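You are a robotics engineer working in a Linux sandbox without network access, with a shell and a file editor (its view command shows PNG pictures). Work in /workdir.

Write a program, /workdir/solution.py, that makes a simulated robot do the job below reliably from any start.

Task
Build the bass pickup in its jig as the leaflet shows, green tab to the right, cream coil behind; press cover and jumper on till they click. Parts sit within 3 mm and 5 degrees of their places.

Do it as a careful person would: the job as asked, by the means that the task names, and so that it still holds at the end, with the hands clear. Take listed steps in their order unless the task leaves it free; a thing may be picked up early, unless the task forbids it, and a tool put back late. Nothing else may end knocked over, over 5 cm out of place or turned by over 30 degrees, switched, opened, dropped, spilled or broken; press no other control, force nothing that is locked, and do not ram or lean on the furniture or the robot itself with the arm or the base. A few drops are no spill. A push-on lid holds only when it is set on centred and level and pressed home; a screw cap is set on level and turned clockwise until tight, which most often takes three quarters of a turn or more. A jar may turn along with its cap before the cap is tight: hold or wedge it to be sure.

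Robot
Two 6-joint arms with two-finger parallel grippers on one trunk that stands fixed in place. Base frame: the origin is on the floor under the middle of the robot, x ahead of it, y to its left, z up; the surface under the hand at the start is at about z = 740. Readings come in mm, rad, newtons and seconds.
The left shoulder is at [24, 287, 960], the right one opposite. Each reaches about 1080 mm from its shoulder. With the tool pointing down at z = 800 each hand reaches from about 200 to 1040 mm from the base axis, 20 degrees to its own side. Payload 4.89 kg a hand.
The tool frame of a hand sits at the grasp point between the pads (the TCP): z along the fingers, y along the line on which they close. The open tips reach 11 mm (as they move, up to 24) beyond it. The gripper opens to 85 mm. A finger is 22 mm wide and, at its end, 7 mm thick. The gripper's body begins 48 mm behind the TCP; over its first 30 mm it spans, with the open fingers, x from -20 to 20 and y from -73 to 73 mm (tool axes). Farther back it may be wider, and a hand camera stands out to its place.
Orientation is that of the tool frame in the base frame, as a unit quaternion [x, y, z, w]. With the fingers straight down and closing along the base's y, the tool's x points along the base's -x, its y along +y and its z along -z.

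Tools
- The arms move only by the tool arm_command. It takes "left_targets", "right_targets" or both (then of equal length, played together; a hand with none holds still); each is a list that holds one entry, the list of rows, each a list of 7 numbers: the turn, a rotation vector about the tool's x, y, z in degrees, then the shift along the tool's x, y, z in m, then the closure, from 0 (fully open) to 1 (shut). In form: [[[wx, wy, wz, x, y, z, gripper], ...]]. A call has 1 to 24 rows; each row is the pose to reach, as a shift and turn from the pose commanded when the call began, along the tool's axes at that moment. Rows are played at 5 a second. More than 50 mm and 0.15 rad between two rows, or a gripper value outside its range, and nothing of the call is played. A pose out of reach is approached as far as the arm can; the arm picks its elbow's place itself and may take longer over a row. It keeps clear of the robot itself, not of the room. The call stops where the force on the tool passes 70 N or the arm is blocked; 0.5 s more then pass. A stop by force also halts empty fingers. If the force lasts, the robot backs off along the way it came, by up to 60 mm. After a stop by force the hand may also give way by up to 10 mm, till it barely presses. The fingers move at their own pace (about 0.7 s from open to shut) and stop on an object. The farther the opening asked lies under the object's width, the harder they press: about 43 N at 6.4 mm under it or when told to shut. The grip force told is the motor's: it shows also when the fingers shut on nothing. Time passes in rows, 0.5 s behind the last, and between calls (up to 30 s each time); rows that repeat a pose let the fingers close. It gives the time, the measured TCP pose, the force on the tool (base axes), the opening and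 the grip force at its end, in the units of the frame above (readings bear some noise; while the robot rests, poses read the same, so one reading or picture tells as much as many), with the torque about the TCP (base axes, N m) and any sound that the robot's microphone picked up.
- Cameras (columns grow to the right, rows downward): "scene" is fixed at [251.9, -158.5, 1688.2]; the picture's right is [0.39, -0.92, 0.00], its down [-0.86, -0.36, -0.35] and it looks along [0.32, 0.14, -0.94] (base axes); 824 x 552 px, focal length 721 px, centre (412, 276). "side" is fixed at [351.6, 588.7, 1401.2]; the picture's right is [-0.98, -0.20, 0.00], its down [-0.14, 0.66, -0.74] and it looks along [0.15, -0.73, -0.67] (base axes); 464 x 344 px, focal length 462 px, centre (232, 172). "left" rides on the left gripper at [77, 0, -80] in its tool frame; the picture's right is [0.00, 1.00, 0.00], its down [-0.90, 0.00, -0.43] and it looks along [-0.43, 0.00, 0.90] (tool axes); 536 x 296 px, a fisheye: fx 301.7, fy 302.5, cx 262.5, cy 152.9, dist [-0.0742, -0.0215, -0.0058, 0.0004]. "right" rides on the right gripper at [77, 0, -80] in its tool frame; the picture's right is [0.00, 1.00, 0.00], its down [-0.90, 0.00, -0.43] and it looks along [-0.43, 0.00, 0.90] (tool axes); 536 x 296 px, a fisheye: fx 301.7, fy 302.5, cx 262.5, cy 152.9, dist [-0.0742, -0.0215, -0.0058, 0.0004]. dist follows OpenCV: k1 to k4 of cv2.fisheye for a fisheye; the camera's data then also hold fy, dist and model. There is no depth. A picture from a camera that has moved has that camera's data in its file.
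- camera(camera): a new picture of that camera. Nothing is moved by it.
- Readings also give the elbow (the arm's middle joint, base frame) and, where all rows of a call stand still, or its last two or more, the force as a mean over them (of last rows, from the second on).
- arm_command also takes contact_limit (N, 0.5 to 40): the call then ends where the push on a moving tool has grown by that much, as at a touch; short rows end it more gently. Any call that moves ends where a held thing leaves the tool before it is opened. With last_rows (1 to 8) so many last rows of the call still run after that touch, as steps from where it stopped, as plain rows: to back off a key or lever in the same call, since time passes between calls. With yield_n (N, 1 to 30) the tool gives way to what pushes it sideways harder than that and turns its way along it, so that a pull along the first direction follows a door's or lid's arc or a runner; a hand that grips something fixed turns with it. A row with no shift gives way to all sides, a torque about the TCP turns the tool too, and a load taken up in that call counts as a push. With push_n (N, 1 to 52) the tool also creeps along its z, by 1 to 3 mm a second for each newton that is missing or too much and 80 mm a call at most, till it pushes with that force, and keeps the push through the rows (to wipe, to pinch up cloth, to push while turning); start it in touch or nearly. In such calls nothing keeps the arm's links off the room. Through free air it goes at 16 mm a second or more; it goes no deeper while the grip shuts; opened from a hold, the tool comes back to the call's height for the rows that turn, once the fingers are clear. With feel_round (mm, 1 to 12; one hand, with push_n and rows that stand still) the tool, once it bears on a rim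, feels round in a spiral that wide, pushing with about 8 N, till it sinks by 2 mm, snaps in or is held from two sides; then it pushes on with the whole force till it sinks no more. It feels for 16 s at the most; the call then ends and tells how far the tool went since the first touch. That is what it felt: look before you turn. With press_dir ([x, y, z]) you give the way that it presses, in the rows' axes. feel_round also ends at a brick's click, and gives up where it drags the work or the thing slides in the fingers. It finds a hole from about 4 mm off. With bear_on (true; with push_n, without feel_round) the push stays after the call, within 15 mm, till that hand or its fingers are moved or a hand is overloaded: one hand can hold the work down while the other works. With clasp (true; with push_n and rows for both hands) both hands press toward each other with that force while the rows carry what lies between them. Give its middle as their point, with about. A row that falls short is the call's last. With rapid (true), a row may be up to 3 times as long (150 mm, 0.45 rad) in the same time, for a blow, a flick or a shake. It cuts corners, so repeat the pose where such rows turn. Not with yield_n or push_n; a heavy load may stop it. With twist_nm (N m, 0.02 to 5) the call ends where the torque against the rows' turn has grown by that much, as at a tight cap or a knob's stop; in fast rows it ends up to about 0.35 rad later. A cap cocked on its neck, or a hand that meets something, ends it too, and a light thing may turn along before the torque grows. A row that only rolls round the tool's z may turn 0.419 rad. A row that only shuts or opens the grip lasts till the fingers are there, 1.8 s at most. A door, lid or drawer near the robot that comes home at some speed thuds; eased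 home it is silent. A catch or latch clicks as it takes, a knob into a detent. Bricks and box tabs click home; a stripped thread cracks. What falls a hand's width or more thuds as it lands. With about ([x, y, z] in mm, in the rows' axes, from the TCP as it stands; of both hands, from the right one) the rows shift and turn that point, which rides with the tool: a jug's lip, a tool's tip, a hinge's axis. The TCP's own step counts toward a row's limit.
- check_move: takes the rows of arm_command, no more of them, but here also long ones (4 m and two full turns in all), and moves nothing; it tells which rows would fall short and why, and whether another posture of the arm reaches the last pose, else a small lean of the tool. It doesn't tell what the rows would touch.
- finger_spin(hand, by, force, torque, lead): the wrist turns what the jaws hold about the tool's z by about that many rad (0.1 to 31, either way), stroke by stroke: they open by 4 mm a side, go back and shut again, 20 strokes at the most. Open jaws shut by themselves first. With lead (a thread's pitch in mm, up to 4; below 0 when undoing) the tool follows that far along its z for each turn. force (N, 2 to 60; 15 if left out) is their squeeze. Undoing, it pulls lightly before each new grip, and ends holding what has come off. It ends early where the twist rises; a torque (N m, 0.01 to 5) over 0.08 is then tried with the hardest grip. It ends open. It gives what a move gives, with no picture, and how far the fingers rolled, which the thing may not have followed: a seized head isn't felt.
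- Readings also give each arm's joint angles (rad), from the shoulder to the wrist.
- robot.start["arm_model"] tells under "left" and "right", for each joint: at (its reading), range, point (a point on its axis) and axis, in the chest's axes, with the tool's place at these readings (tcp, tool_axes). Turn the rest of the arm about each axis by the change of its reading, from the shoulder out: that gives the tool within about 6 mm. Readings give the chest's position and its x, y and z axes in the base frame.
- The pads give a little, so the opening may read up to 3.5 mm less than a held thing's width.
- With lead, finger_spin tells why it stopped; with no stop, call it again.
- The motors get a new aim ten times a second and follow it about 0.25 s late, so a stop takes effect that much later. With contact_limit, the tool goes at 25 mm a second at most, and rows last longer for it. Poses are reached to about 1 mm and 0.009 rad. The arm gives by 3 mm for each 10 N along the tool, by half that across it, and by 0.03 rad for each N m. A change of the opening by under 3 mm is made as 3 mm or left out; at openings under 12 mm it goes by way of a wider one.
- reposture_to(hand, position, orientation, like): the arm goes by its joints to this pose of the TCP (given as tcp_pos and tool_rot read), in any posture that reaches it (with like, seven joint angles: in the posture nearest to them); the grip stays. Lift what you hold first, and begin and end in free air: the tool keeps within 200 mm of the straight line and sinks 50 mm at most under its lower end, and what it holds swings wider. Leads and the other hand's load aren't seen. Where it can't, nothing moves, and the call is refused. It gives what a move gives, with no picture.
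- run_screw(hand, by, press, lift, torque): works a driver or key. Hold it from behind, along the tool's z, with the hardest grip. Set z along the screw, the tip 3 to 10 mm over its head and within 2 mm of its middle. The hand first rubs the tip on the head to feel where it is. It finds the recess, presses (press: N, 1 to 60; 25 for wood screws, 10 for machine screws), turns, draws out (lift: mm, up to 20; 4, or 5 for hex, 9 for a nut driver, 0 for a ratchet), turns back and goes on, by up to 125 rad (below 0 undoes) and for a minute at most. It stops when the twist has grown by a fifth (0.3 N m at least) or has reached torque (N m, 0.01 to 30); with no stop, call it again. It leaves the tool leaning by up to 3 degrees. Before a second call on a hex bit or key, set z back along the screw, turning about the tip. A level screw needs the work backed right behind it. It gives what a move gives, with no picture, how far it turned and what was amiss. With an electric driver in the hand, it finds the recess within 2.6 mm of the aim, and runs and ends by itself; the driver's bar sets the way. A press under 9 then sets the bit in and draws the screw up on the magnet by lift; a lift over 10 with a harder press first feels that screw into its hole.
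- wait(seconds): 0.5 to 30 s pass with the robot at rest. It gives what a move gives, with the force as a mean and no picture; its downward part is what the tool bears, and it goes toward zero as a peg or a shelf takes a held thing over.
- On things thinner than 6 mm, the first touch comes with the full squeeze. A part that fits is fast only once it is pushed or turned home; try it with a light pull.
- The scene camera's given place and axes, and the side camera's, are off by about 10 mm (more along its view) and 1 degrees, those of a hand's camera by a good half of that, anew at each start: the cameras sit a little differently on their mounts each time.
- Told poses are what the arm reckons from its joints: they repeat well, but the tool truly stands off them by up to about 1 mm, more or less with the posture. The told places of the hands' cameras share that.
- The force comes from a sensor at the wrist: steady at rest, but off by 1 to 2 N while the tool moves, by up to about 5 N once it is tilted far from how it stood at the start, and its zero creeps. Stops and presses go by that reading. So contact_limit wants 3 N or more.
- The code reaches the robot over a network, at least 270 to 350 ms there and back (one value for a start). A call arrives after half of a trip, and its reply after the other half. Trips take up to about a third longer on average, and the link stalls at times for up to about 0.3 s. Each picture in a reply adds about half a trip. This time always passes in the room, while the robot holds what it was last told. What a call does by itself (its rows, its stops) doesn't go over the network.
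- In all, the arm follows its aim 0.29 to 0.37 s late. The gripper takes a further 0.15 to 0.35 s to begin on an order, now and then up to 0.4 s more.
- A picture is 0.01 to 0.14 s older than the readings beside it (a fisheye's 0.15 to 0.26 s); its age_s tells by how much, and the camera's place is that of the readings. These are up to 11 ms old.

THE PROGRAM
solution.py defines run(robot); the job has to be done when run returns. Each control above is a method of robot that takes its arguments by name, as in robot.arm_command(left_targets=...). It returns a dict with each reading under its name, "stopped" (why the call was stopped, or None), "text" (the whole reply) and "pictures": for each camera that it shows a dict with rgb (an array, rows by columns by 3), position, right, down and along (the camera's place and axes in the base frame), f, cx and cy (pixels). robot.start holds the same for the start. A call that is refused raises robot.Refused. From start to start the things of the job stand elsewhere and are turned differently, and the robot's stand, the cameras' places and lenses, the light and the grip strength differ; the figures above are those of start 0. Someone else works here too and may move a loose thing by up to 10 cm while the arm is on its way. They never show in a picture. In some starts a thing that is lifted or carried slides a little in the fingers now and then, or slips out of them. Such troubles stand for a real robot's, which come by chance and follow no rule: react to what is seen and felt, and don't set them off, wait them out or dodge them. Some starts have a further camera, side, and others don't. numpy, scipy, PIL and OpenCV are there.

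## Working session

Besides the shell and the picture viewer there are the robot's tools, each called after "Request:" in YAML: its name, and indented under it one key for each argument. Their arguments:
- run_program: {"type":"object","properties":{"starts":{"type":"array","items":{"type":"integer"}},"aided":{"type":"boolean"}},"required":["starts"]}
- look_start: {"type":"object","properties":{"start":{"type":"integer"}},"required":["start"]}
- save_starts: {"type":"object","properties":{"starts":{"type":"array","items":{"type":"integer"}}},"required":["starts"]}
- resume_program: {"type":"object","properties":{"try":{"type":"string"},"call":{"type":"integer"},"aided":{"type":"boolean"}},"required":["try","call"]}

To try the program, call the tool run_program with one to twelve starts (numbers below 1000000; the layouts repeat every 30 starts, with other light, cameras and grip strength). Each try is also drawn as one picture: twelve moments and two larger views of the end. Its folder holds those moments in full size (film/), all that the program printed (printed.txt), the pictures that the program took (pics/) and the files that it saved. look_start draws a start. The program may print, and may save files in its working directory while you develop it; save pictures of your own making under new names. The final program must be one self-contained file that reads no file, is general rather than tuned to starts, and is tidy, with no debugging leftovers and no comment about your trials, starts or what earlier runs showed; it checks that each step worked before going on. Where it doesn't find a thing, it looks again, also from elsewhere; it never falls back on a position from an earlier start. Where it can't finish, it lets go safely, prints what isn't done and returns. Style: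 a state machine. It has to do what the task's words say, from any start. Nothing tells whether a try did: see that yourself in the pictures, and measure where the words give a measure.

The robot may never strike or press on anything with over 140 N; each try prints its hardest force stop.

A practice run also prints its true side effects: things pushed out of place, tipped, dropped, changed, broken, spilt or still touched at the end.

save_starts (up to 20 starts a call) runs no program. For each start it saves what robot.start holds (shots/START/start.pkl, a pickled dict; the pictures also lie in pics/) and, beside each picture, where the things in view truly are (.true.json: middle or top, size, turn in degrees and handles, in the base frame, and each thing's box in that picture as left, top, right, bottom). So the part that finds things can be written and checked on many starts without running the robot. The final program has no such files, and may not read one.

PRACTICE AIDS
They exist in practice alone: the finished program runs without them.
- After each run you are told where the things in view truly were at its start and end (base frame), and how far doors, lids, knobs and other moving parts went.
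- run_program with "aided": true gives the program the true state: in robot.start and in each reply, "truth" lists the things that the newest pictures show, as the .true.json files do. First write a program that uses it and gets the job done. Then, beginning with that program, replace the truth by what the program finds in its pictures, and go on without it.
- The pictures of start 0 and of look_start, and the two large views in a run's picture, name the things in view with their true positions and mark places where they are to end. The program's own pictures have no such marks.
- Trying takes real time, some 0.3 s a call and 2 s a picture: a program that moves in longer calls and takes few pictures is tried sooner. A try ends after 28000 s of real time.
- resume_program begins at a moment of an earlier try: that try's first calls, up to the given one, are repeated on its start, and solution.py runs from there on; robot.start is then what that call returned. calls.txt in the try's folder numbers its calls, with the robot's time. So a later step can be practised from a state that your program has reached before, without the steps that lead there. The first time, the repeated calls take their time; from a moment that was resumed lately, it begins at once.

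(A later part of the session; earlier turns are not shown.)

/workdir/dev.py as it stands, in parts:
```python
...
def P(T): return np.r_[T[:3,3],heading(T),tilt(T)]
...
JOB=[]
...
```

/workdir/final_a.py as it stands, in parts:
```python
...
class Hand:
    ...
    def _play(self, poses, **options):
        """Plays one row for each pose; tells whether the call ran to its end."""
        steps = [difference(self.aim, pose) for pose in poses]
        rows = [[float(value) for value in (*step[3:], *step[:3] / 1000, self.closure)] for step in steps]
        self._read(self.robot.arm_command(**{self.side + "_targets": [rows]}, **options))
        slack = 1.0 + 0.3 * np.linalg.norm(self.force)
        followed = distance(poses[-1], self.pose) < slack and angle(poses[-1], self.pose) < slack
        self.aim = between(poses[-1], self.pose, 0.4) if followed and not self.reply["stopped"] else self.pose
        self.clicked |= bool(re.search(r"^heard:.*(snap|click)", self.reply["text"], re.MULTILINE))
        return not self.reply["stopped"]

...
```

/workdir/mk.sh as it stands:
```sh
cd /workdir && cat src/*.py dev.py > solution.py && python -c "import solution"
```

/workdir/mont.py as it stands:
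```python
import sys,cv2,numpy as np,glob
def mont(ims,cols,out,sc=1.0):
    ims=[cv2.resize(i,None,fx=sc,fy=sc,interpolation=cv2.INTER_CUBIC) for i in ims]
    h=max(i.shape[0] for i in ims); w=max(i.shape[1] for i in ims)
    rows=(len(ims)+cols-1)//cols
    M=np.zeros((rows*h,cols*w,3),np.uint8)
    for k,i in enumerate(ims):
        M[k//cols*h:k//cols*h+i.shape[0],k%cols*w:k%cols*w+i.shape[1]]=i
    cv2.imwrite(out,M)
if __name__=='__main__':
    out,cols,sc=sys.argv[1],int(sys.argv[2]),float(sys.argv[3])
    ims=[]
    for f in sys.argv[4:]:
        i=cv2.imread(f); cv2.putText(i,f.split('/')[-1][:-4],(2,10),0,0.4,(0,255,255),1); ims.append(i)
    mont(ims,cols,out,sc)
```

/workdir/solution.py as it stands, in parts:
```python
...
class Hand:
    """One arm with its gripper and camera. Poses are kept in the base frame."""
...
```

Request:
run_program:
  starts: [1000,1001,1002,1003,1004,1005,1006,1007,1008,1009,1010,1011]

```text
start 1000: the program ran to its end; ended at 791 s after 384 calls; force stops 0; side effects: none; picture: runs/035_start1000/film.png
truly, at the start (base frame, mm): brass base plate middle [670.0, 283.0, 758.0], turned -93.0 degrees; bar magnet middle [619.0, 195.0, 753.0], turned -91.0 degrees; cream wound coil middle [765.0, -113.0, 746.0], turned -85.0 degrees; black wound coil middle [677.0, -172.0, 746.0], turned -91.0 degrees; steel pole piece middle [568.0, -91.0, 751.0], turned -94.0 degrees; steel pole piece middle [632.0, -132.0, 751.0], turned 49.0 degrees; steel pole piece middle [634.0, -7.0, 751.0], turned 163.0 degrees; steel pole piece middle [769.0, -8.0, 751.0], turned -43.0 degrees; steel pole piece middle [586.0, 24.0, 751.0], turned -23.0 degrees; steel pole piece middle [465.0, 59.0, 751.0], turned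 58.0 degrees; steel pole piece middle [590.0, -11.0, 751.0], turned -34.0 degrees; steel pole piece middle [678.0, -245.0, 751.0], turned 28.0 degrees; black pickup cover middle [753.0, 166.0, 750.0], turned 92.0 degrees; red jumper middle [768.0, 86.0, 746.0], turned -5.0 degrees; blue wax stick middle [607.0, 367.0, 771.0], turned -90.0 degrees; black paste jar middle [661.0, 373.0, 761.0], turned -90.0 degrees
truly, at the end (base frame, mm): brass base plate middle [685.0, 0.0, 766.0], turned -90.0 degrees; bar magnet middle [685.0, 10.0, 759.0], turned 90.0 degrees; cream wound coil middle [696.0, 10.0, 768.0], turned 89.0 degrees; black wound coil middle [674.0, 10.0, 768.0], turned -90.0 degrees; steel pole piece middle [674.0, 39.0, 768.0], turned 66.0 degrees; steel pole piece middle [675.0, 1.0, 768.0], turned 27.0 degrees; steel pole piece middle [674.0, -18.0, 768.0], turned 120.0 degrees; steel pole piece middle [696.0, 19.0, 768.0], turned -61.0 degrees; steel pole piece middle [696.0, -19.0, 768.0], turned -2.0 degrees; steel pole piece middle [696.0, 0.0, 768.0], turned 91.0 degrees; steel pole piece middle [696.0, 38.0, 768.0], turned 121.0 degrees; steel pole piece middle [674.0, 19.0, 768.0], turned -150.0 degrees; black pickup cover middle [685.0, 10.0, 767.0], turned 89.0 degrees; red jumper middle [685.0, -50.0, 765.0], turned -90.0 degrees; walnut care case middle [497.0, 524.0, 764.0], turned -90.0 degrees; brass bush middle [511.0, -520.0, 757.0], turned -90.0 degrees
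The pickup is built.

start 1001: the program ran to its end; ended at 979 s after 466 calls; force stops 0; side effects: none; picture: runs/035_start1001/film.png
truly, at the start (base frame, mm): brass base plate middle [547.0, -122.0, 752.0], turned 121.0 degrees; bar magnet middle [566.0, 144.0, 753.0], turned -90.0 degrees; cream wound coil middle [681.0, -271.0, 746.0], turned -74.0 degrees; black wound coil middle [594.0, -262.0, 746.0], turned -106.0 degrees; steel pole piece middle [419.0, -61.0, 751.0], turned -55.0 degrees; steel pole piece middle [629.0, 85.0, 745.0], turned -179.0 degrees; steel pole piece middle [716.0, 97.0, 751.0], turned 131.0 degrees; steel pole piece middle [707.0, -153.0, 751.0], turned 138.0 degrees; steel pole piece middle [438.0, -315.0, 751.0], turned -80.0 degrees; steel pole piece middle [684.0, 86.0, 751.0], turned -138.0 degrees; steel pole piece middle [643.0, -184.0, 751.0], turned 157.0 degrees; steel pole piece middle [515.0, -312.0, 751.0], turned -139.0 degrees; black pickup cover middle [724.0, 236.0, 750.0], turned 1.0 degrees; red jumper middle [537.0, 18.0, 746.0], turned 162.0 degrees; black paste jar middle [611.0, 323.0, 761.0], turned -90.0 degrees; care kit leaflet middle [773.0, 548.0, 873.0], turned -90.0 degrees
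truly, at the end (base frame, mm): brass base plate middle [635.0, -50.0, 766.0], turned -90.0 degrees; bar magnet middle [635.0, -40.0, 759.0], turned 91.0 degrees; cream wound coil middle [646.0, -40.0, 768.0], turned -89.0 degrees; black wound coil middle [624.0, -39.0, 768.0], turned -90.0 degrees; steel pole piece middle [646.0, -30.0, 768.0], turned 90.0 degrees; steel pole piece middle [646.0, -68.0, 768.0], turned -150.0 degrees; steel pole piece middle [624.0, -11.0, 768.0], turned 153.0 degrees; steel pole piece middle [624.0, -68.0, 768.0], turned 119.0 degrees; steel pole piece middle [624.0, -49.0, 768.0], turned 92.0 degrees; steel pole piece middle [624.0, -30.0, 768.0], turned -117.0 degrees; steel pole piece middle [646.0, -11.0, 768.0], turned 153.0 degrees; steel pole piece middle [646.0, -49.0, 768.0], turned 160.0 degrees; black pickup cover middle [635.0, -40.0, 767.0], turned -89.0 degrees; red jumper middle [636.0, -100.0, 765.0], turned -90.0 degrees; walnut care case middle [447.0, 474.0, 764.0], turned -90.0 degrees; brass bush middle [461.0, -520.0, 757.0], turned -90.0 degrees
Setback: the right hand did not get where it was sent (stopped in row 7 (right hand): the held thing left the tool; the commanded pose is now the measured one)
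The pickup is built.

start 1002: the program ran to its end; ended at 849 s after 419 calls; force stops 0; side effects: none; picture: runs/035_start1002/film.png
truly, at the start (base frame, mm): brass base plate middle [557.0, 188.0, 763.0], turned -90.0 degrees; bar magnet middle [491.0, 196.0, 753.0], turned -90.0 degrees; cream wound coil middle [640.0, -179.0, 746.0], turned -90.0 degrees; black wound coil middle [553.0, -167.0, 746.0], turned -82.0 degrees; steel pole piece middle [422.0, -263.0, 751.0], turned -36.0 degrees; steel pole piece middle [398.0, 208.0, 751.0], turned 68.0 degrees; steel pole piece middle [470.0, -164.0, 751.0], turned -10.0 degrees; steel pole piece middle [508.0, 13.0, 751.0], turned 131.0 degrees; steel pole piece middle [601.0, -201.0, 751.0], turned -149.0 degrees; steel pole piece middle [607.0, -93.0, 751.0], turned 80.0 degrees; steel pole piece middle [466.0, 51.0, 751.0], turned -103.0 degrees; steel pole piece middle [678.0, -239.0, 751.0], turned -59.0 degrees; black pickup cover middle [486.0, -72.0, 750.0], turned -95.0 degrees; red jumper middle [490.0, -232.0, 746.0], turned -151.0 degrees; tuner plate middle [623.0, -342.0, 746.0], turned -85.0 degrees; pickup leaflet middle [776.0, 39.0, 873.0], turned -92.0 degrees
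truly, at the end (base frame, mm): brass base plate middle [585.0, 0.0, 766.0], turned -90.0 degrees; bar magnet middle [585.0, 10.0, 759.0], turned -90.0 degrees; cream wound coil middle [596.0, 10.0, 768.0], turned -90.0 degrees; black wound coil middle [574.0, 10.0, 768.0], turned -90.0 degrees; steel pole piece middle [574.0, 38.0, 768.0], turned -28.0 degrees; steel pole piece middle [595.0, 0.0, 768.0], turned 91.0 degrees; steel pole piece middle [574.0, 19.0, 768.0], turned -30.0 degrees; steel pole piece middle [596.0, 19.0, 768.0], turned 150.0 degrees; steel pole piece middle [574.0, 0.0, 768.0], turned -162.0 degrees; steel pole piece middle [575.0, -19.0, 768.0], turned 59.0 degrees; steel pole piece middle [596.0, -19.0, 768.0], turned -66.0 degrees; steel pole piece middle [596.0, 38.0, 768.0], turned -60.0 degrees; black pickup cover middle [585.0, 10.0, 767.0], turned -89.0 degrees; red jumper middle [585.0, -50.0, 765.0], turned -90.0 degrees; brass bush middle [411.0, -520.0, 757.0], turned -90.0 degrees; brass bush middle [411.0, -470.0, 757.0], turned -90.0 degrees
Setback: the black coil is not between the fingers
The pickup is built.

start 1003: the program ran to its end; ended at 791 s after 395 calls; force stops 0; side effects: none; picture: runs/035_start1003/film.png
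truly, at the start (base frame, mm): brass base plate middle [503.0, -11.0, 761.0], turned 2.0 degrees; bar magnet middle [541.0, 246.0, 753.0], turned -90.0 degrees; cream wound coil middle [711.0, -66.0, 746.0], turned 78.0 degrees; black wound coil middle [551.0, -115.0, 746.0], turned -93.0 degrees; steel pole piece middle [417.0, 85.0, 751.0], turned 108.0 degrees; steel pole piece middle [535.0, 124.0, 751.0], turned -151.0 degrees; steel pole piece middle [423.0, -167.0, 751.0], turned -19.0 degrees; steel pole piece middle [577.0, 164.0, 751.0], turned 142.0 degrees; steel pole piece middle [538.0, 56.0, 751.0], turned 164.0 degrees; steel pole piece middle [589.0, -191.0, 751.0], turned 41.0 degrees; steel pole piece middle [608.0, -50.0, 751.0], turned 112.0 degrees; steel pole piece middle [544.0, 166.0, 751.0], turned 42.0 degrees; black pickup cover middle [686.0, 212.0, 750.0], turned -94.0 degrees; red jumper middle [776.0, -179.0, 746.0], turned -93.0 degrees; tuner plate middle [673.0, -292.0, 746.0], turned -85.0 degrees; tuner plate middle [673.0, -381.0, 746.0], turned -92.0 degrees
truly, at the end (base frame, mm): brass base plate middle [635.0, 50.0, 766.0], turned -90.0 degrees; bar magnet middle [635.0, 60.0, 759.0], turned -90.0 degrees; cream wound coil middle [646.0, 60.0, 768.0], turned 90.0 degrees; black wound coil middle [625.0, 59.0, 768.0], turned -90.0 degrees; steel pole piece middle [646.0, 31.0, 768.0], turned 144.0 degrees; steel pole piece middle [646.0, 50.0, 768.0], turned -138.0 degrees; steel pole piece middle [624.0, 88.0, 768.0], turned -28.0 degrees; steel pole piece middle [646.0, 88.0, 768.0], turned 147.0 degrees; steel pole piece middle [646.0, 69.0, 768.0], turned -170.0 degrees; steel pole piece middle [624.0, 69.0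, 768.0], turned 33.0 degrees; steel pole piece middle [624.0, 50.0, 768.0], turned 88.0 degrees; steel pole piece middle [625.0, 31.0, 768.0], turned 92.0 degrees; black pickup cover middle [635.0, 60.0, 767.0], turned -90.0 degrees; red jumper middle [635.0, 0.0, 765.0], turned -90.0 degrees; brass slide middle [437.0, 417.0, 769.0], turned -90.0 degrees; amber oil bottle middle [301.0, 417.0, 779.0], turned -90.0 degrees
The pickup is built.

start 1004: the program ran to its end; ended at 895 s after 432 calls; force stops 0; side effects: none; picture: runs/035_start1004/film.png
truly, at the start (base frame, mm): brass base plate middle [557.0, 188.0, 763.0], turned -90.0 degrees; bar magnet middle [489.0, 196.0, 753.0], turned -92.0 degrees; cream wound coil middle [625.0, -160.0, 746.0], turned -98.0 degrees; black wound coil middle [515.0, -176.0, 746.0], turned -124.0 degrees; steel pole piece middle [501.0, -82.0, 751.0], turned -167.0 degrees; steel pole piece middle [486.0, 53.0, 751.0], turned 104.0 degrees; steel pole piece middle [373.0, -37.0, 751.0], turned 15.0 degrees; steel pole piece middle [473.0, -97.0, 751.0], turned 66.0 degrees; steel pole piece middle [398.0, 269.0, 751.0], turned -22.0 degrees; steel pole piece middle [706.0, -225.0, 751.0], turned -168.0 degrees; steel pole piece middle [371.0, 183.0, 751.0], turned 45.0 degrees; steel pole piece middle [509.0, -41.0, 751.0], turned -81.0 degrees; black pickup cover middle [647.0, 177.0, 750.0], turned 76.0 degrees; red jumper middle [579.0, -155.0, 746.0], turned 64.0 degrees; tuner plate middle [623.0, -342.0, 746.0], turned -85.0 degrees; blue wax stick middle [507.0, 367.0, 771.0], turned -90.0 degrees
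truly, at the end (base frame, mm): brass base plate middle [585.0, 0.0, 766.0], turned -90.0 degrees; bar magnet middle [585.0, 10.0, 759.0], turned -90.0 degrees; cream wound coil middle [596.0, 10.0, 768.0], turned -90.0 degrees; black wound coil middle [574.0, 10.0, 768.0], turned -90.0 degrees; steel pole piece middle [574.0, 0.0, 768.0], turned -19.0 degrees; steel pole piece middle [596.0, -19.0, 768.0], turned 134.0 degrees; steel pole piece middle [596.0, 38.0, 768.0], turned 164.0 degrees; steel pole piece middle [574.0, 38.0, 768.0], turned 90.0 degrees; steel pole piece middle [596.0, 0.0, 768.0], turned -31.0 degrees; steel pole piece middle [574.0, -19.0, 768.0], turned -140.0 degrees; steel pole piece middle [596.0, 19.0, 768.0], turned 61.0 degrees; steel pole piece middle [574.0, 19.0, 768.0], turned -119.0 degrees; black pickup cover middle [585.0, 10.0, 767.0], turned 90.0 degrees; red jumper middle [585.0, -50.0, 765.0], turned -90.0 degrees; brass bush middle [411.0, -520.0, 757.0], turned -90.0 degrees; brass bush middle [411.0, -470.0, 757.0], turned -90.0 degrees
Setback: the left hand did not get where it was sent (stopped in row 4 (left hand): the held thing left the tool; the commanded pose is now the measured one)
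Setback: the cover has slid in the fingers
The pickup is built.

start 1005: the program ran to its end; ended at 839 s after 424 calls; force stops 0; side effects: none; picture: runs/035_start1005/film.png
truly, at the start (base frame, mm): brass base plate middle [557.0, 188.0, 763.0], turned -90.0 degrees; bar magnet middle [481.0, 196.0, 753.0], turned -88.0 degrees; cream wound coil middle [646.0, -158.0, 746.0], turned -76.0 degrees; black wound coil middle [541.0, -194.0, 746.0], turned 58.0 degrees; steel pole piece middle [478.0, 97.0, 751.0], turned -154.0 degrees; steel pole piece middle [464.0, -60.0, 751.0], turned 156.0 degrees; steel pole piece middle [449.0, 56.0, 751.0], turned -17.0 degrees; steel pole piece middle [602.0, 279.0, 751.0], turned -19.0 degrees; steel pole piece middle [640.0, -48.0, 751.0], turned -156.0 degrees; steel pole piece middle [382.0, 60.0, 751.0], turned -87.0 degrees; steel pole piece middle [475.0, -268.0, 751.0], turned -71.0 degrees; steel pole piece middle [490.0, -110.0, 751.0], turned -172.0 degrees; black pickup cover middle [634.0, 186.0, 750.0], turned -102.0 degrees; red jumper middle [481.0, -168.0, 746.0], turned 39.0 degrees; black paste jar middle [561.0, 373.0, 761.0], turned -90.0 degrees; blue wax stick middle [507.0, 367.0, 771.0], turned -90.0 degrees
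truly, at the end (base frame, mm): brass base plate middle [585.0, 0.0, 766.0], turned -90.0 degrees; bar magnet middle [585.0, 10.0, 759.0], turned -90.0 degrees; cream wound coil middle [596.0, 10.0, 768.0], turned -90.0 degrees; black wound coil middle [575.0, 10.0, 768.0], turned 90.0 degrees; steel pole piece middle [596.0, 39.0, 768.0], turned -115.0 degrees; steel pole piece middle [575.0, 1.0, 768.0], turned 119.0 degrees; steel pole piece middle [596.0, 20.0, 768.0], turned 9.0 degrees; steel pole piece middle [596.0, 1.0, 768.0], turned 153.0 degrees; steel pole piece middle [575.0, 20.0, 768.0], turned -177.0 degrees; steel pole piece middle [596.0, -18.0, 768.0], turned -66.0 degrees; steel pole piece middle [575.0, 38.0, 768.0], turned -63.0 degrees; steel pole piece middle [575.0, -18.0, 768.0], turned 3.0 degrees; black pickup cover middle [585.0, 10.0, 767.0], turned -90.0 degrees; red jumper middle [585.0, -50.0, 765.0], turned -90.0 degrees; brass bush middle [411.0, -520.0, 757.0], turned -90.0 degrees; brass bush middle [411.0, -470.0, 757.0], turned -90.0 degrees
Setback: the bar magnet does not go home
Setback: the cover has slid in the fingers
The pickup is built.

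start 1006: the program ran to its end; ended at 918 s after 424 calls; force stops 0; side effects: none; picture: runs/035_start1006/film.png
truly, at the start (base frame, mm): brass base plate middle [557.0, 188.0, 763.0], turned -90.0 degrees; bar magnet middle [491.0, 196.0, 753.0], turned -90.0 degrees; cream wound coil middle [641.0, -132.0, 746.0], turned 114.0 degrees; black wound coil middle [576.0, -184.0, 746.0], turned -99.0 degrees; steel pole piece middle [378.0, 26.0, 751.0], turned -70.0 degrees; steel pole piece middle [505.0, -137.0, 751.0], turned -5.0 degrees; steel pole piece middle [649.0, 84.0, 751.0], turned -142.0 degrees; steel pole piece middle [540.0, -81.0, 751.0], turned -172.0 degrees; steel pole piece middle [450.0, -205.0, 751.0], turned -6.0 degrees; steel pole piece middle [392.0, 201.0, 751.0], turned -164.0 degrees; steel pole piece middle [494.0, 124.0, 751.0], turned -5.0 degrees; steel pole piece middle [509.0, -262.0, 751.0], turned -52.0 degrees; black pickup cover middle [644.0, 181.0, 750.0], turned 88.0 degrees; red jumper middle [626.0, -245.0, 746.0], turned 21.0 degrees; care kit leaflet middle [724.0, 598.0, 873.0], turned -90.0 degrees; black paste jar middle [561.0, 373.0, 761.0], turned -90.0 degrees
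truly, at the end (base frame, mm): brass base plate middle [585.0, 0.0, 766.0], turned -90.0 degrees; bar magnet middle [585.0, 10.0, 759.0], turned 90.0 degrees; cream wound coil middle [596.0, 10.0, 768.0], turned 90.0 degrees; black wound coil middle [574.0, 9.0, 768.0], turned -90.0 degrees; steel pole piece middle [595.0, -19.0, 768.0], turned -31.0 degrees; steel pole piece middle [574.0, 0.0, 768.0], turned -35.0 degrees; steel pole piece middle [595.0, 0.0, 768.0], turned 116.0 degrees; steel pole piece middle [574.0, 19.0, 768.0], turned 36.0 degrees; steel pole piece middle [574.0, -19.0, 768.0], turned -30.0 degrees; steel pole piece middle [596.0, 38.0, 768.0], turned -150.0 degrees; steel pole piece middle [596.0, 19.0, 768.0], turned 178.0 degrees; steel pole piece middle [574.0, 38.0, 768.0], turned -61.0 degrees; black pickup cover middle [585.0, 10.0, 767.0], turned 90.0 degrees; red jumper middle [585.0, -50.0, 765.0], turned 90.0 degrees; brass bush middle [411.0, -520.0, 757.0], turned -90.0 degrees; brass bush middle [411.0, -470.0, 757.0], turned -90.0 degrees
Setback: the right hand did not get where it was sent (stopped in row 7 (right hand): the held thing left the tool; the commanded pose is now the measured one)
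The pickup is built.

start 1007: the program ran to its end; ended at 847 s after 401 calls; force stops 0; side effects: none; picture: runs/035_start1007/film.png
truly, at the start (base frame, mm): brass base plate middle [620.0, 175.0, 759.0], turned 146.0 degrees; bar magnet middle [492.0, 200.0, 753.0], turned -88.0 degrees; cream wound coil middle [643.0, -174.0, 746.0], turned -101.0 degrees; black wound coil middle [498.0, -190.0, 746.0], turned -147.0 degrees; steel pole piece middle [467.0, -106.0, 751.0], turned -171.0 degrees; steel pole piece middle [468.0, 83.0, 751.0], turned 145.0 degrees; steel pole piece middle [370.0, 38.0, 751.0], turned -149.0 degrees; steel pole piece middle [510.0, -5.0, 751.0], turned 89.0 degrees; steel pole piece middle [385.0, 209.0, 751.0], turned -173.0 degrees; steel pole piece middle [483.0, -55.0, 751.0], turned -131.0 degrees; steel pole piece middle [475.0, 55.0, 751.0], turned 141.0 degrees; steel pole piece middle [662.0, -39.0, 751.0], turned -10.0 degrees; black pickup cover middle [717.0, 283.0, 750.0], turned 176.0 degrees; red jumper middle [510.0, -259.0, 746.0], turned 50.0 degrees; black paste jar middle [561.0, 373.0, 761.0], turned -90.0 degrees; blue wax stick middle [507.0, 367.0, 771.0], turned -90.0 degrees
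truly, at the end (base frame, mm): brass base plate middle [585.0, 0.0, 766.0], turned -90.0 degrees; bar magnet middle [585.0, 9.0, 759.0], turned 90.0 degrees; cream wound coil middle [596.0, 10.0, 768.0], turned -90.0 degrees; black wound coil middle [574.0, 10.0, 768.0], turned -90.0 degrees; steel pole piece middle [574.0, 38.0, 768.0], turned 150.0 degrees; steel pole piece middle [596.0, 0.0, 768.0], turned -177.0 degrees; steel pole piece middle [596.0, 38.0, 768.0], turned -120.0 degrees; steel pole piece middle [574.0, 19.0, 768.0], turned 62.0 degrees; steel pole piece middle [596.0, 19.0, 768.0], turned 34.0 degrees; steel pole piece middle [574.0, 0.0, 768.0], turned 26.0 degrees; steel pole piece middle [596.0, -19.0, 768.0], turned 150.0 degrees; steel pole piece middle [574.0, -19.0, 768.0], turned -33.0 degrees; black pickup cover middle [585.0, 10.0, 767.0], turned 90.0 degrees; red jumper middle [585.0, -50.0, 765.0], turned 90.0 degrees; brass bush middle [411.0, -520.0, 757.0], turned -90.0 degrees; brass bush middle [411.0, -470.0, 757.0], turned -90.0 degrees
Setback: the pole piece has slid in the fingers
The pickup is built.

start 1008: the program ran to its end; ended at 870 s after 434 calls; force stops 1, the hardest at 157 N; side effects: none; picture: runs/035_start1008/film.png
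truly, at the start (base frame, mm): brass base plate middle [591.0, 311.0, 763.0], turned 92.0 degrees; bar magnet middle [537.0, 300.0, 753.0], turned -91.0 degrees; cream wound coil middle [687.0, -90.0, 746.0], turned -86.0 degrees; black wound coil middle [601.0, -92.0, 746.0], turned -112.0 degrees; steel pole piece middle [549.0, 2.0, 751.0], turned 173.0 degrees; steel pole piece middle [451.0, 26.0, 751.0], turned 37.0 degrees; steel pole piece middle [426.0, 348.0, 751.0], turned -158.0 degrees; steel pole piece middle [619.0, -24.0, 751.0], turned -170.0 degrees; steel pole piece middle [562.0, 44.0, 751.0], turned 148.0 degrees; steel pole piece middle [514.0, 110.0, 751.0], turned 31.0 degrees; steel pole piece middle [425.0, 201.0, 751.0], turned 100.0 degrees; steel pole piece middle [514.0, 185.0, 751.0], turned -177.0 degrees; black pickup cover middle [690.0, 306.0, 750.0], turned -91.0 degrees; red jumper middle [558.0, 150.0, 746.0], turned -155.0 degrees; white polish bottle middle [499.0, 473.0, 788.0], turned -90.0 degrees; brass slide middle [437.0, 467.0, 769.0], turned -90.0 degrees
truly, at the end (base frame, mm): brass base plate middle [635.0, 100.0, 766.0], turned -90.0 degrees; bar magnet middle [635.0, 109.0, 759.0], turned -90.0 degrees; cream wound coil middle [646.0, 110.0, 768.0], turned -90.0 degrees; black wound coil middle [624.0, 109.0, 768.0], turned -90.0 degrees; steel pole piece middle [625.0, 81.0, 768.0], turned -145.0 degrees; steel pole piece middle [646.0, 119.0, 768.0], turned 58.0 degrees; steel pole piece middle [625.0, 100.0, 768.0], turned -180.0 degrees; steel pole piece middle [624.0, 138.0, 768.0], turned 152.0 degrees; steel pole piece middle [647.0, 101.0, 768.0], turned 180.0 degrees; steel pole piece middle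 [646.0, 139.0, 768.0], turned 51.0 degrees; steel pole piece middle [624.0, 119.0, 768.0], turned 122.0 degrees; steel pole piece middle [646.0, 82.0, 768.0], turned -158.0 degrees; black pickup cover middle [635.0, 110.0, 767.0], turned -90.0 degrees; red jumper middle [635.0, 50.0, 765.0], turned -90.0 degrees; amber oil bottle middle [301.0, 467.0, 779.0], turned -90.0 degrees; brass slide middle [437.0, 467.0, 769.0], turned -90.0 degrees
Setback: the left hand did not get where it was sent (stopped in row 4 (left hand): the held thing left the tool; the commanded pose is now the measured one)
Setback: the bar magnet does not go onto its seat
Setback: the bar magnet does not go home
Setback: the right hand did not get where it was sent (stopped in row 5 (right hand): the held thing left the tool; the commanded pose is now the measured one)
The pickup is built.

start 1009: the program ran to its end; ended at 919 s after 439 calls; force stops 0; side effects: none; picture: runs/035_start1009/film.png
truly, at the start (base frame, mm): brass base plate middle [403.0, -16.0, 763.0], turned 131.0 degrees; bar magnet middle [532.0, 249.0, 753.0], turned -88.0 degrees; cream wound coil middle [655.0, -83.0, 746.0], turned -105.0 degrees; black wound coil middle [593.0, -89.0, 746.0], turned -92.0 degrees; steel pole piece middle [516.0, 132.0, 745.0], turned 97.0 degrees; steel pole piece middle [450.0, -170.0, 751.0], turned -25.0 degrees; steel pole piece middle [523.0, -111.0, 751.0], turned -69.0 degrees; steel pole piece middle [374.0, 267.0, 751.0], turned -165.0 degrees; steel pole piece middle [533.0, 105.0, 751.0], turned -31.0 degrees; steel pole piece middle [528.0, 51.0, 751.0], turned -150.0 degrees; steel pole piece middle [518.0, 177.0, 751.0], turned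 77.0 degrees; steel pole piece middle [421.0, -203.0, 751.0], turned 82.0 degrees; black pickup cover middle [636.0, 211.0, 750.0], turned -90.0 degrees; red jumper middle [497.0, -53.0, 746.0], turned -66.0 degrees; black paste jar middle [561.0, 423.0, 761.0], turned -90.0 degrees; blue wax stick middle [507.0, 417.0, 771.0], turned -90.0 degrees
truly, at the end (base frame, mm): brass base plate middle [585.0, 50.0, 766.0], turned -90.0 degrees; bar magnet middle [585.0, 59.0, 759.0], turned -90.0 degrees; cream wound coil middle [596.0, 60.0, 768.0], turned -90.0 degrees; black wound coil middle [575.0, 60.0, 768.0], turned -90.0 degrees; steel pole piece middle [596.0, 50.0, 768.0], turned -179.0 degrees; steel pole piece middle [575.0, 69.0, 768.0], turned -26.0 degrees; steel pole piece middle [574.0, 50.0, 768.0], turned -90.0 degrees; steel pole piece middle [575.0, 31.0, 768.0], turned -164.0 degrees; steel pole piece middle [596.0, 31.0, 768.0], turned -19.0 degrees; steel pole piece middle [596.0, 69.0, 768.0], turned -60.0 degrees; steel pole piece middle [596.0, 88.0, 768.0], turned 89.0 degrees; steel pole piece middle [574.0, 88.0, 768.0], turned 60.0 degrees; black pickup cover middle [585.0, 60.0, 767.0], turned -90.0 degrees; red jumper middle [585.0, 0.0, 765.0], turned -90.0 degrees; white polish bottle middle [449.0, 423.0, 788.0], turned -90.0 degrees; brass slide middle [387.0, 417.0, 769.0], turned -90.0 degrees
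Setback: the lying pole piece is not at its place
The pickup is built.

start 1010: the program ran to its end; ended at 862 s after 402 calls; force stops 0; side effects: none; picture: runs/035_start1010/film.png
truly, at the start (base frame, mm): brass base plate middle [491.0, 8.0, 752.0], turned 66.0 degrees; bar magnet middle [531.0, 244.0, 753.0], turned -86.0 degrees; cream wound coil middle [534.0, -145.0, 746.0], turned -95.0 degrees; black wound coil middle [593.0, -122.0, 746.0], turned -73.0 degrees; steel pole piece middle [427.0, 289.0, 751.0], turned -165.0 degrees; steel pole piece middle [492.0, 112.0, 751.0], turned 167.0 degrees; steel pole piece middle [550.0, 166.0, 751.0], turned -10.0 degrees; steel pole piece middle [523.0, 168.0, 751.0], turned -60.0 degrees; steel pole piece middle [377.0, -54.0, 751.0], turned -166.0 degrees; steel pole piece middle [454.0, 278.0, 751.0], turned -92.0 degrees; steel pole piece middle [670.0, -34.0, 751.0], turned -176.0 degrees; steel pole piece middle [732.0, -176.0, 751.0], turned -161.0 degrees; black pickup cover middle [649.0, 265.0, 750.0], turned -99.0 degrees; red jumper middle [654.0, 35.0, 746.0], turned 100.0 degrees; blue wax stick middle [507.0, 417.0, 771.0], turned -90.0 degrees; black paste jar middle [561.0, 423.0, 761.0], turned -90.0 degrees
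truly, at the end (base frame, mm): brass base plate middle [585.0, 50.0, 766.0], turned -90.0 degrees; bar magnet middle [586.0, 59.0, 759.0], turned -90.0 degrees; cream wound coil middle [597.0, 59.0, 768.0], turned -90.0 degrees; black wound coil middle [575.0, 59.0, 768.0], turned -90.0 degrees; steel pole piece middle [597.0, 88.0, 768.0], turned 15.0 degrees; steel pole piece middle [575.0, 31.0, 768.0], turned 180.0 degrees; steel pole piece middle [597.0, 50.0, 768.0], turned 177.0 degrees; steel pole piece middle [597.0, 69.0, 768.0], turned 0.0 degrees; steel pole piece middle [575.0, 88.0, 768.0], turned 157.0 degrees; steel pole piece middle [575.0, 50.0, 768.0], turned 68.0 degrees; steel pole piece middle [574.0, 69.0, 768.0], turned -176.0 degrees; steel pole piece middle [597.0, 30.0, 768.0], turned -118.0 degrees; black pickup cover middle [585.0, 60.0, 767.0], turned -90.0 degrees; red jumper middle [585.0, 0.0, 765.0], turned 90.0 degrees; white polish bottle middle [449.0, 423.0, 788.0], turned -90.0 degrees; brass slide middle [387.0, 417.0, 769.0], turned -90.0 degrees
The pickup is built.

start 1011: the program ran to its end; ended at 886 s after 421 calls; force stops 0; side effects: none; picture: runs/035_start1011/film.png
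truly, at the start (base frame, mm): brass base plate middle [557.0, 188.0, 763.0], turned -90.0 degrees; bar magnet middle [491.0, 196.0, 753.0], turned -90.0 degrees; cream wound coil middle [633.0, -177.0, 746.0], turned -98.0 degrees; black wound coil middle [547.0, -195.0, 746.0], turned -85.0 degrees; steel pole piece middle [508.0, 76.0, 751.0], turned 6.0 degrees; steel pole piece middle [373.0, -199.0, 751.0], turned 103.0 degrees; steel pole piece middle [420.0, -263.0, 751.0], turned 98.0 degrees; steel pole piece middle [590.0, -110.0, 751.0], turned 106.0 degrees; steel pole piece middle [468.0, -12.0, 751.0], turned 8.0 degrees; steel pole piece middle [359.0, -32.0, 751.0], turned -95.0 degrees; steel pole piece middle [638.0, 122.0, 751.0], turned -25.0 degrees; steel pole piece middle [595.0, -198.0, 751.0], turned -127.0 degrees; black pickup cover middle [422.0, 247.0, 750.0], turned 1.0 degrees; red jumper middle [384.0, -241.0, 746.0], turned -158.0 degrees; tuner plate middle [623.0, -342.0, 746.0], turned -85.0 degrees; tuner plate middle [511.0, -338.0, 746.0], turned -94.0 degrees
truly, at the end (base frame, mm): brass base plate middle [585.0, 0.0, 766.0], turned -90.0 degrees; bar magnet middle [585.0, 9.0, 759.0], turned -90.0 degrees; cream wound coil middle [596.0, 10.0, 768.0], turned -90.0 degrees; black wound coil middle [574.0, 9.0, 768.0], turned -90.0 degrees; steel pole piece middle [595.0, -18.0, 768.0], turned 30.0 degrees; steel pole piece middle [575.0, 19.0, 768.0], turned 90.0 degrees; steel pole piece middle [574.0, 38.0, 768.0], turned 90.0 degrees; steel pole piece middle [596.0, 38.0, 768.0], turned 90.0 degrees; steel pole piece middle [574.0, 0.0, 768.0], turned 148.0 degrees; steel pole piece middle [596.0, 19.0, 768.0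], turned -118.0 degrees; steel pole piece middle [596.0, 0.0, 768.0], turned 2.0 degrees; steel pole piece middle [574.0, -19.0, 768.0], turned -152.0 degrees; black pickup cover middle [585.0, 10.0, 767.0], turned -90.0 degrees; red jumper middle [585.0, -50.0, 765.0], turned -90.0 degrees; brass bush middle [411.0, -520.0, 757.0], turned -90.0 degrees; brass bush middle [411.0, -470.0, 757.0], turned -90.0 degrees
Setback: the right hand did not get where it was sent (stopped in row 4 (right hand): the held thing left the tool; the commanded pose is now the measured one)
The pickup is built.
```

```bash
cd /workdir && ls runs/035_start1008 runs/035_start1008/pics | head -130 | tr '\n' ' '; cat runs/035_start1008/printed.txt; sed -n '78,150p' runs/035_start1008/calls.txt | tr '\n' ';' | sed 's/arm_command/a/g; s/camera/CAM/g'; cat sh.sh
```

```text
runs/035_start1008: calls.txt film film.png pics printed.txt solution.py  runs/035_start1008/pics: 000_left.json 000_left.png 000_right.json 000_right.png 000_scene.json 000_scene.png 000_side.json 000_side.png 005_left.json 005_left.png 008_left.json 008_left.png 010_left.json 010_left.png 013_left.json 013_left.png 015_left.json 015_left.png 018_left.json 018_left.png 020_left.json 020_left.png 028_right.json 028_right.png 031_right.json 031_right.png 033_right.json 033_right.png 036_right.json 036_right.png 038_right.json 038_right.png 041_right.json 041_right.png 043_right.json 043_right.png 050_right.json 050_right.png 052_right.json 052_right.png 055_right.json 055_right.png 057_right.json 057_right.png 060_right.json 060_right.png 062_right.json 062_right.png 066_left.json 066_left.png 069_left.json 069_left.png 071_left.json 071_left.png 073_left.json 073_left.png 076_left.json 076_left.png 078_left.json 078_left.png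 081_left.json 081_left.png 083_left.json 083_left.png 101_left.json 101_left.png 103_left.json 103_left.png 109_left.json 109_left.png 111_left.json 111_left.png 133_left.json 133_left.png 135_left.json 135_left.png 141_left.json 141_left.png 143_left.json 143_left.png 158_right.json 158_right.png 160_right.json 160_right.png 166_right.json 166_right.png 168_right.json 168_right.png 180_right.json 180_right.png 182_right.json 182_right.png 190_right.json 190_right.png 192_right.json 192_right.png 194_right.json 194_right.png 196_right.json 196_right.png 199_right.json 199_right.png 201_right.json 201_right.png 204_left.json 204_left.png 206_left.json 206_left.png 208_left.json 208_left.png 211_left.json 211_left.png 213_left.json 213_left.png 215_left.json 215_left.png 219_right.json 219_right.png 221_right.json 221_right.png 226_right.json Setback: the left hand did not get where it was sent (stopped in row 4 (left hand): the held thing left the tool; the commanded pose is now the measured one)
Setback: the bar magnet does not go onto its seat
Setback: the bar magnet does not go home
Setback: the right hand did not get where it was sent (stopped in row 5 (right hand): the held thing left the tool; the commanded pose is now the measured one)
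The pickup is built.
78 180.9 s a;79 182.5 s a;80 182.8 s CAM;81 184.6 s a;82 184.9 s CAM;83 186.6 s a;84 189.3 s a;85 191.9 s a;86 194.8 s a;87 195.2 s CAM;88 196.8 s a;89 197.1 s CAM;90 198.8 s a;91 200.1 s a;92 201.7 s a;93 203.0 s a;94 205.0 s a;95 206.3 s a;96 211.1 s a;97 212.4 s a;98 214.8 s a;99 216.1 s a;100 218.7 s a;101 221.2 s a;102 222.6 s a;103 225.2 s a;104 228.8 s a;105 230.9 s a;106 232.3 s a;107 234.4 s a;108 234.7 s CAM;109 236.5 s a;110 236.9 s CAM;111 238.6 s a;112 241.9 s a;113 244.3 s a;114 246.9 s a;115 247.2 s CAM;116 248.8 s a;117 249.2 s CAM;118 250.8 s a;119 252.2 s a;120 254.2 s a;121 265.9 s a;122 268.3 s a;123 269.7 s a;124 272.0 s a;125 273.4 s a;126 276.6 s a;127 277.9 s a;128 282.9 s a;129 287.9 s a;130 288.3 s CAM;131 290.1 s a;132 290.5 s CAM;133 292.6 s a;134 295.8 s a;135 298.1 s a;136 301.1 s a;137 301.4 s CAM;138 303.0 s a;139 303.3 s CAM;140 304.9 s a;141 306.3 s a;142 309.4 s a;143 312.2 s a;144 313.6 s a;145 316.1 s a;146 317.4 s a;147 320.3 s a;148 321.6 s a;149 324.5 s a;150 324.9 s CAM;grep -v '^   look\|^-- \(choose\|grasp\|insert\|press\|calib\)\|^\(left\|right\)_\|^chest\|^clock\|^$' runs/$1/dev.txt | sed 's/stopped in row/@/; s/; the commanded pose.*//; s/the force on the tool changed by as much as was asked/F/' | cut -c1-${2:-170}
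```

```bash
cd /workdir && sh mk.sh && sed 's/@N@/2/' stop.py >> solution.py && cat >> solution.py <<'EOF'
_p2=Hand._play
def p2(self,poses,**o):
    r=_p2(self,poses,**o)
    if len(JOB[0].built)==1: print('  play',self.robot.n,o,len(poses),P(poses[-1]),P(self.pose),self.force,self.opening,self.reply['stopped'],[(t['centre'],t['yaw'],t['tilt']) for t in self.reply.get('truth') or [] if t['name']=='bar magnet'])
    return r
Hand._play=p2
EOF
cat stop.py; python - <<'EOF'
import cv2,glob
from mont import mont
fs=sorted(glob.glob('runs/035_start1008/pics/*_left.png')+glob.glob('runs/035_start1008/pics/*_right.png'))
print([f.split('/')[-1][:-4] for f in fs][26:44])
sel=[f for f in fs if 100<=int(f.split('/')[-1][:3])<=170]
mont([cv2.imread(f) for f in sel],3,'v/a.png',0.9)
EOF
```

```text
_ch=_Job.choose
def choose(self):
    return None if len(self.built)>@N@ else _ch(self)
_Job.choose=choose
['076_left', '078_left', '081_left', '083_left', '101_left', '103_left', '109_left', '111_left', '133_left', '135_left', '141_left', '143_left', '158_right', '160_right', '166_right', '168_right', '180_right', '182_right']
```

View /workdir/v/a.png

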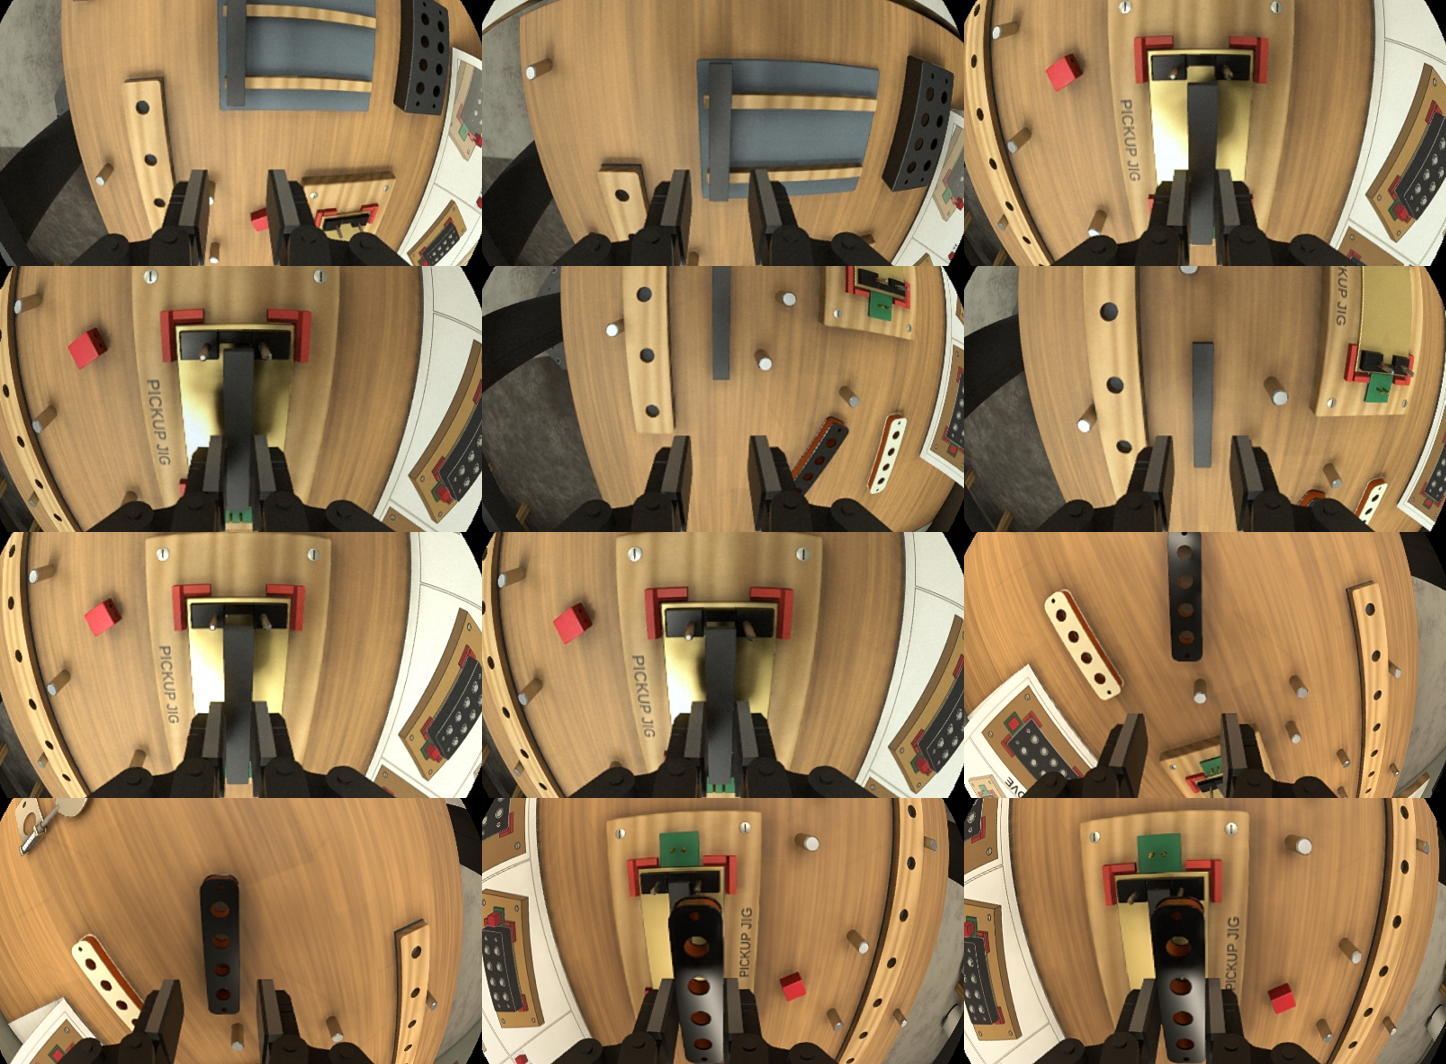

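Request:
run_program:
  starts: [1008]
  aided: true

```text
start 1008: the program ran to its end; ended at 707 s after 310 calls; force stops 0; side effects: none; picture: runs/036_start1008/film.png
truly, at the start (base frame, mm): brass base plate middle [591.0, 311.0, 763.0], turned 92.0 degrees; bar magnet middle [537.0, 300.0, 753.0], turned -91.0 degrees; cream wound coil middle [687.0, -90.0, 746.0], turned -86.0 degrees; black wound coil middle [601.0, -92.0, 746.0], turned -112.0 degrees; steel pole piece middle [549.0, 2.0, 751.0], turned 173.0 degrees; steel pole piece middle [451.0, 26.0, 751.0], turned 37.0 degrees; steel pole piece middle [426.0, 348.0, 751.0], turned -158.0 degrees; steel pole piece middle [619.0, -24.0, 751.0], turned -170.0 degrees; steel pole piece middle [562.0, 44.0, 751.0], turned 148.0 degrees; steel pole piece middle [514.0, 110.0, 751.0], turned 31.0 degrees; steel pole piece middle [425.0, 201.0, 751.0], turned 100.0 degrees; steel pole piece middle [514.0, 185.0, 751.0], turned -177.0 degrees; black pickup cover middle [690.0, 306.0, 750.0], turned -91.0 degrees; red jumper middle [558.0, 150.0, 746.0], turned -155.0 degrees; white polish bottle middle [499.0, 473.0, 788.0], turned -90.0 degrees; brass slide middle [437.0, 467.0, 769.0], turned -90.0 degrees
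truly, at the end (base frame, mm): brass base plate middle [635.0, 100.0, 766.0], turned -90.0 degrees; bar magnet middle [516.0, -77.0, 742.0], turned -88.0 degrees; cream wound coil middle [687.0, -90.0, 746.0], turned -86.0 degrees; black wound coil middle [601.0, -92.0, 746.0], turned -112.0 degrees; steel pole piece middle [549.0, 2.0, 751.0], turned 173.0 degrees; steel pole piece middle [451.0, 26.0, 751.0], turned 37.0 degrees; steel pole piece middle [426.0, 348.0, 751.0], turned -158.0 degrees; steel pole piece middle [619.0, -24.0, 751.0], turned -170.0 degrees; steel pole piece middle [562.0, 44.0, 751.0], turned 148.0 degrees; steel pole piece middle [514.0, 110.0, 751.0], turned 31.0 degrees; steel pole piece middle [425.0, 201.0, 751.0], turned 100.0 degrees; steel pole piece middle [514.0, 185.0, 751.0], turned -177.0 degrees; black pickup cover middle [690.0, 306.0, 750.0], turned -91.0 degrees; red jumper middle [558.0, 150.0, 746.0], turned -155.0 degrees; brass slide middle [437.0, 467.0, 769.0], turned -90.0 degrees; amber oil bottle middle [301.0, 467.0, 779.0], turned -90.0 degrees
Setback: the bar magnet has slid in the fingers
Setback: the bar magnet has slid in the fingers
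Setback: the bar magnet has slid in the fingers
Setback: the fingers met something on their way to the bar magnet
Setback: the bar magnet is not between the fingers
Setback: the right hand did not get where it was sent (stopped in row 7 (right hand): the held thing left the 
Setback: the fingers met something on their way to the bar magnet
Not done: bar magnet, black coil, cream coil, pole piece, pole piece, pole piece, pole piece, pole piece, pole
```

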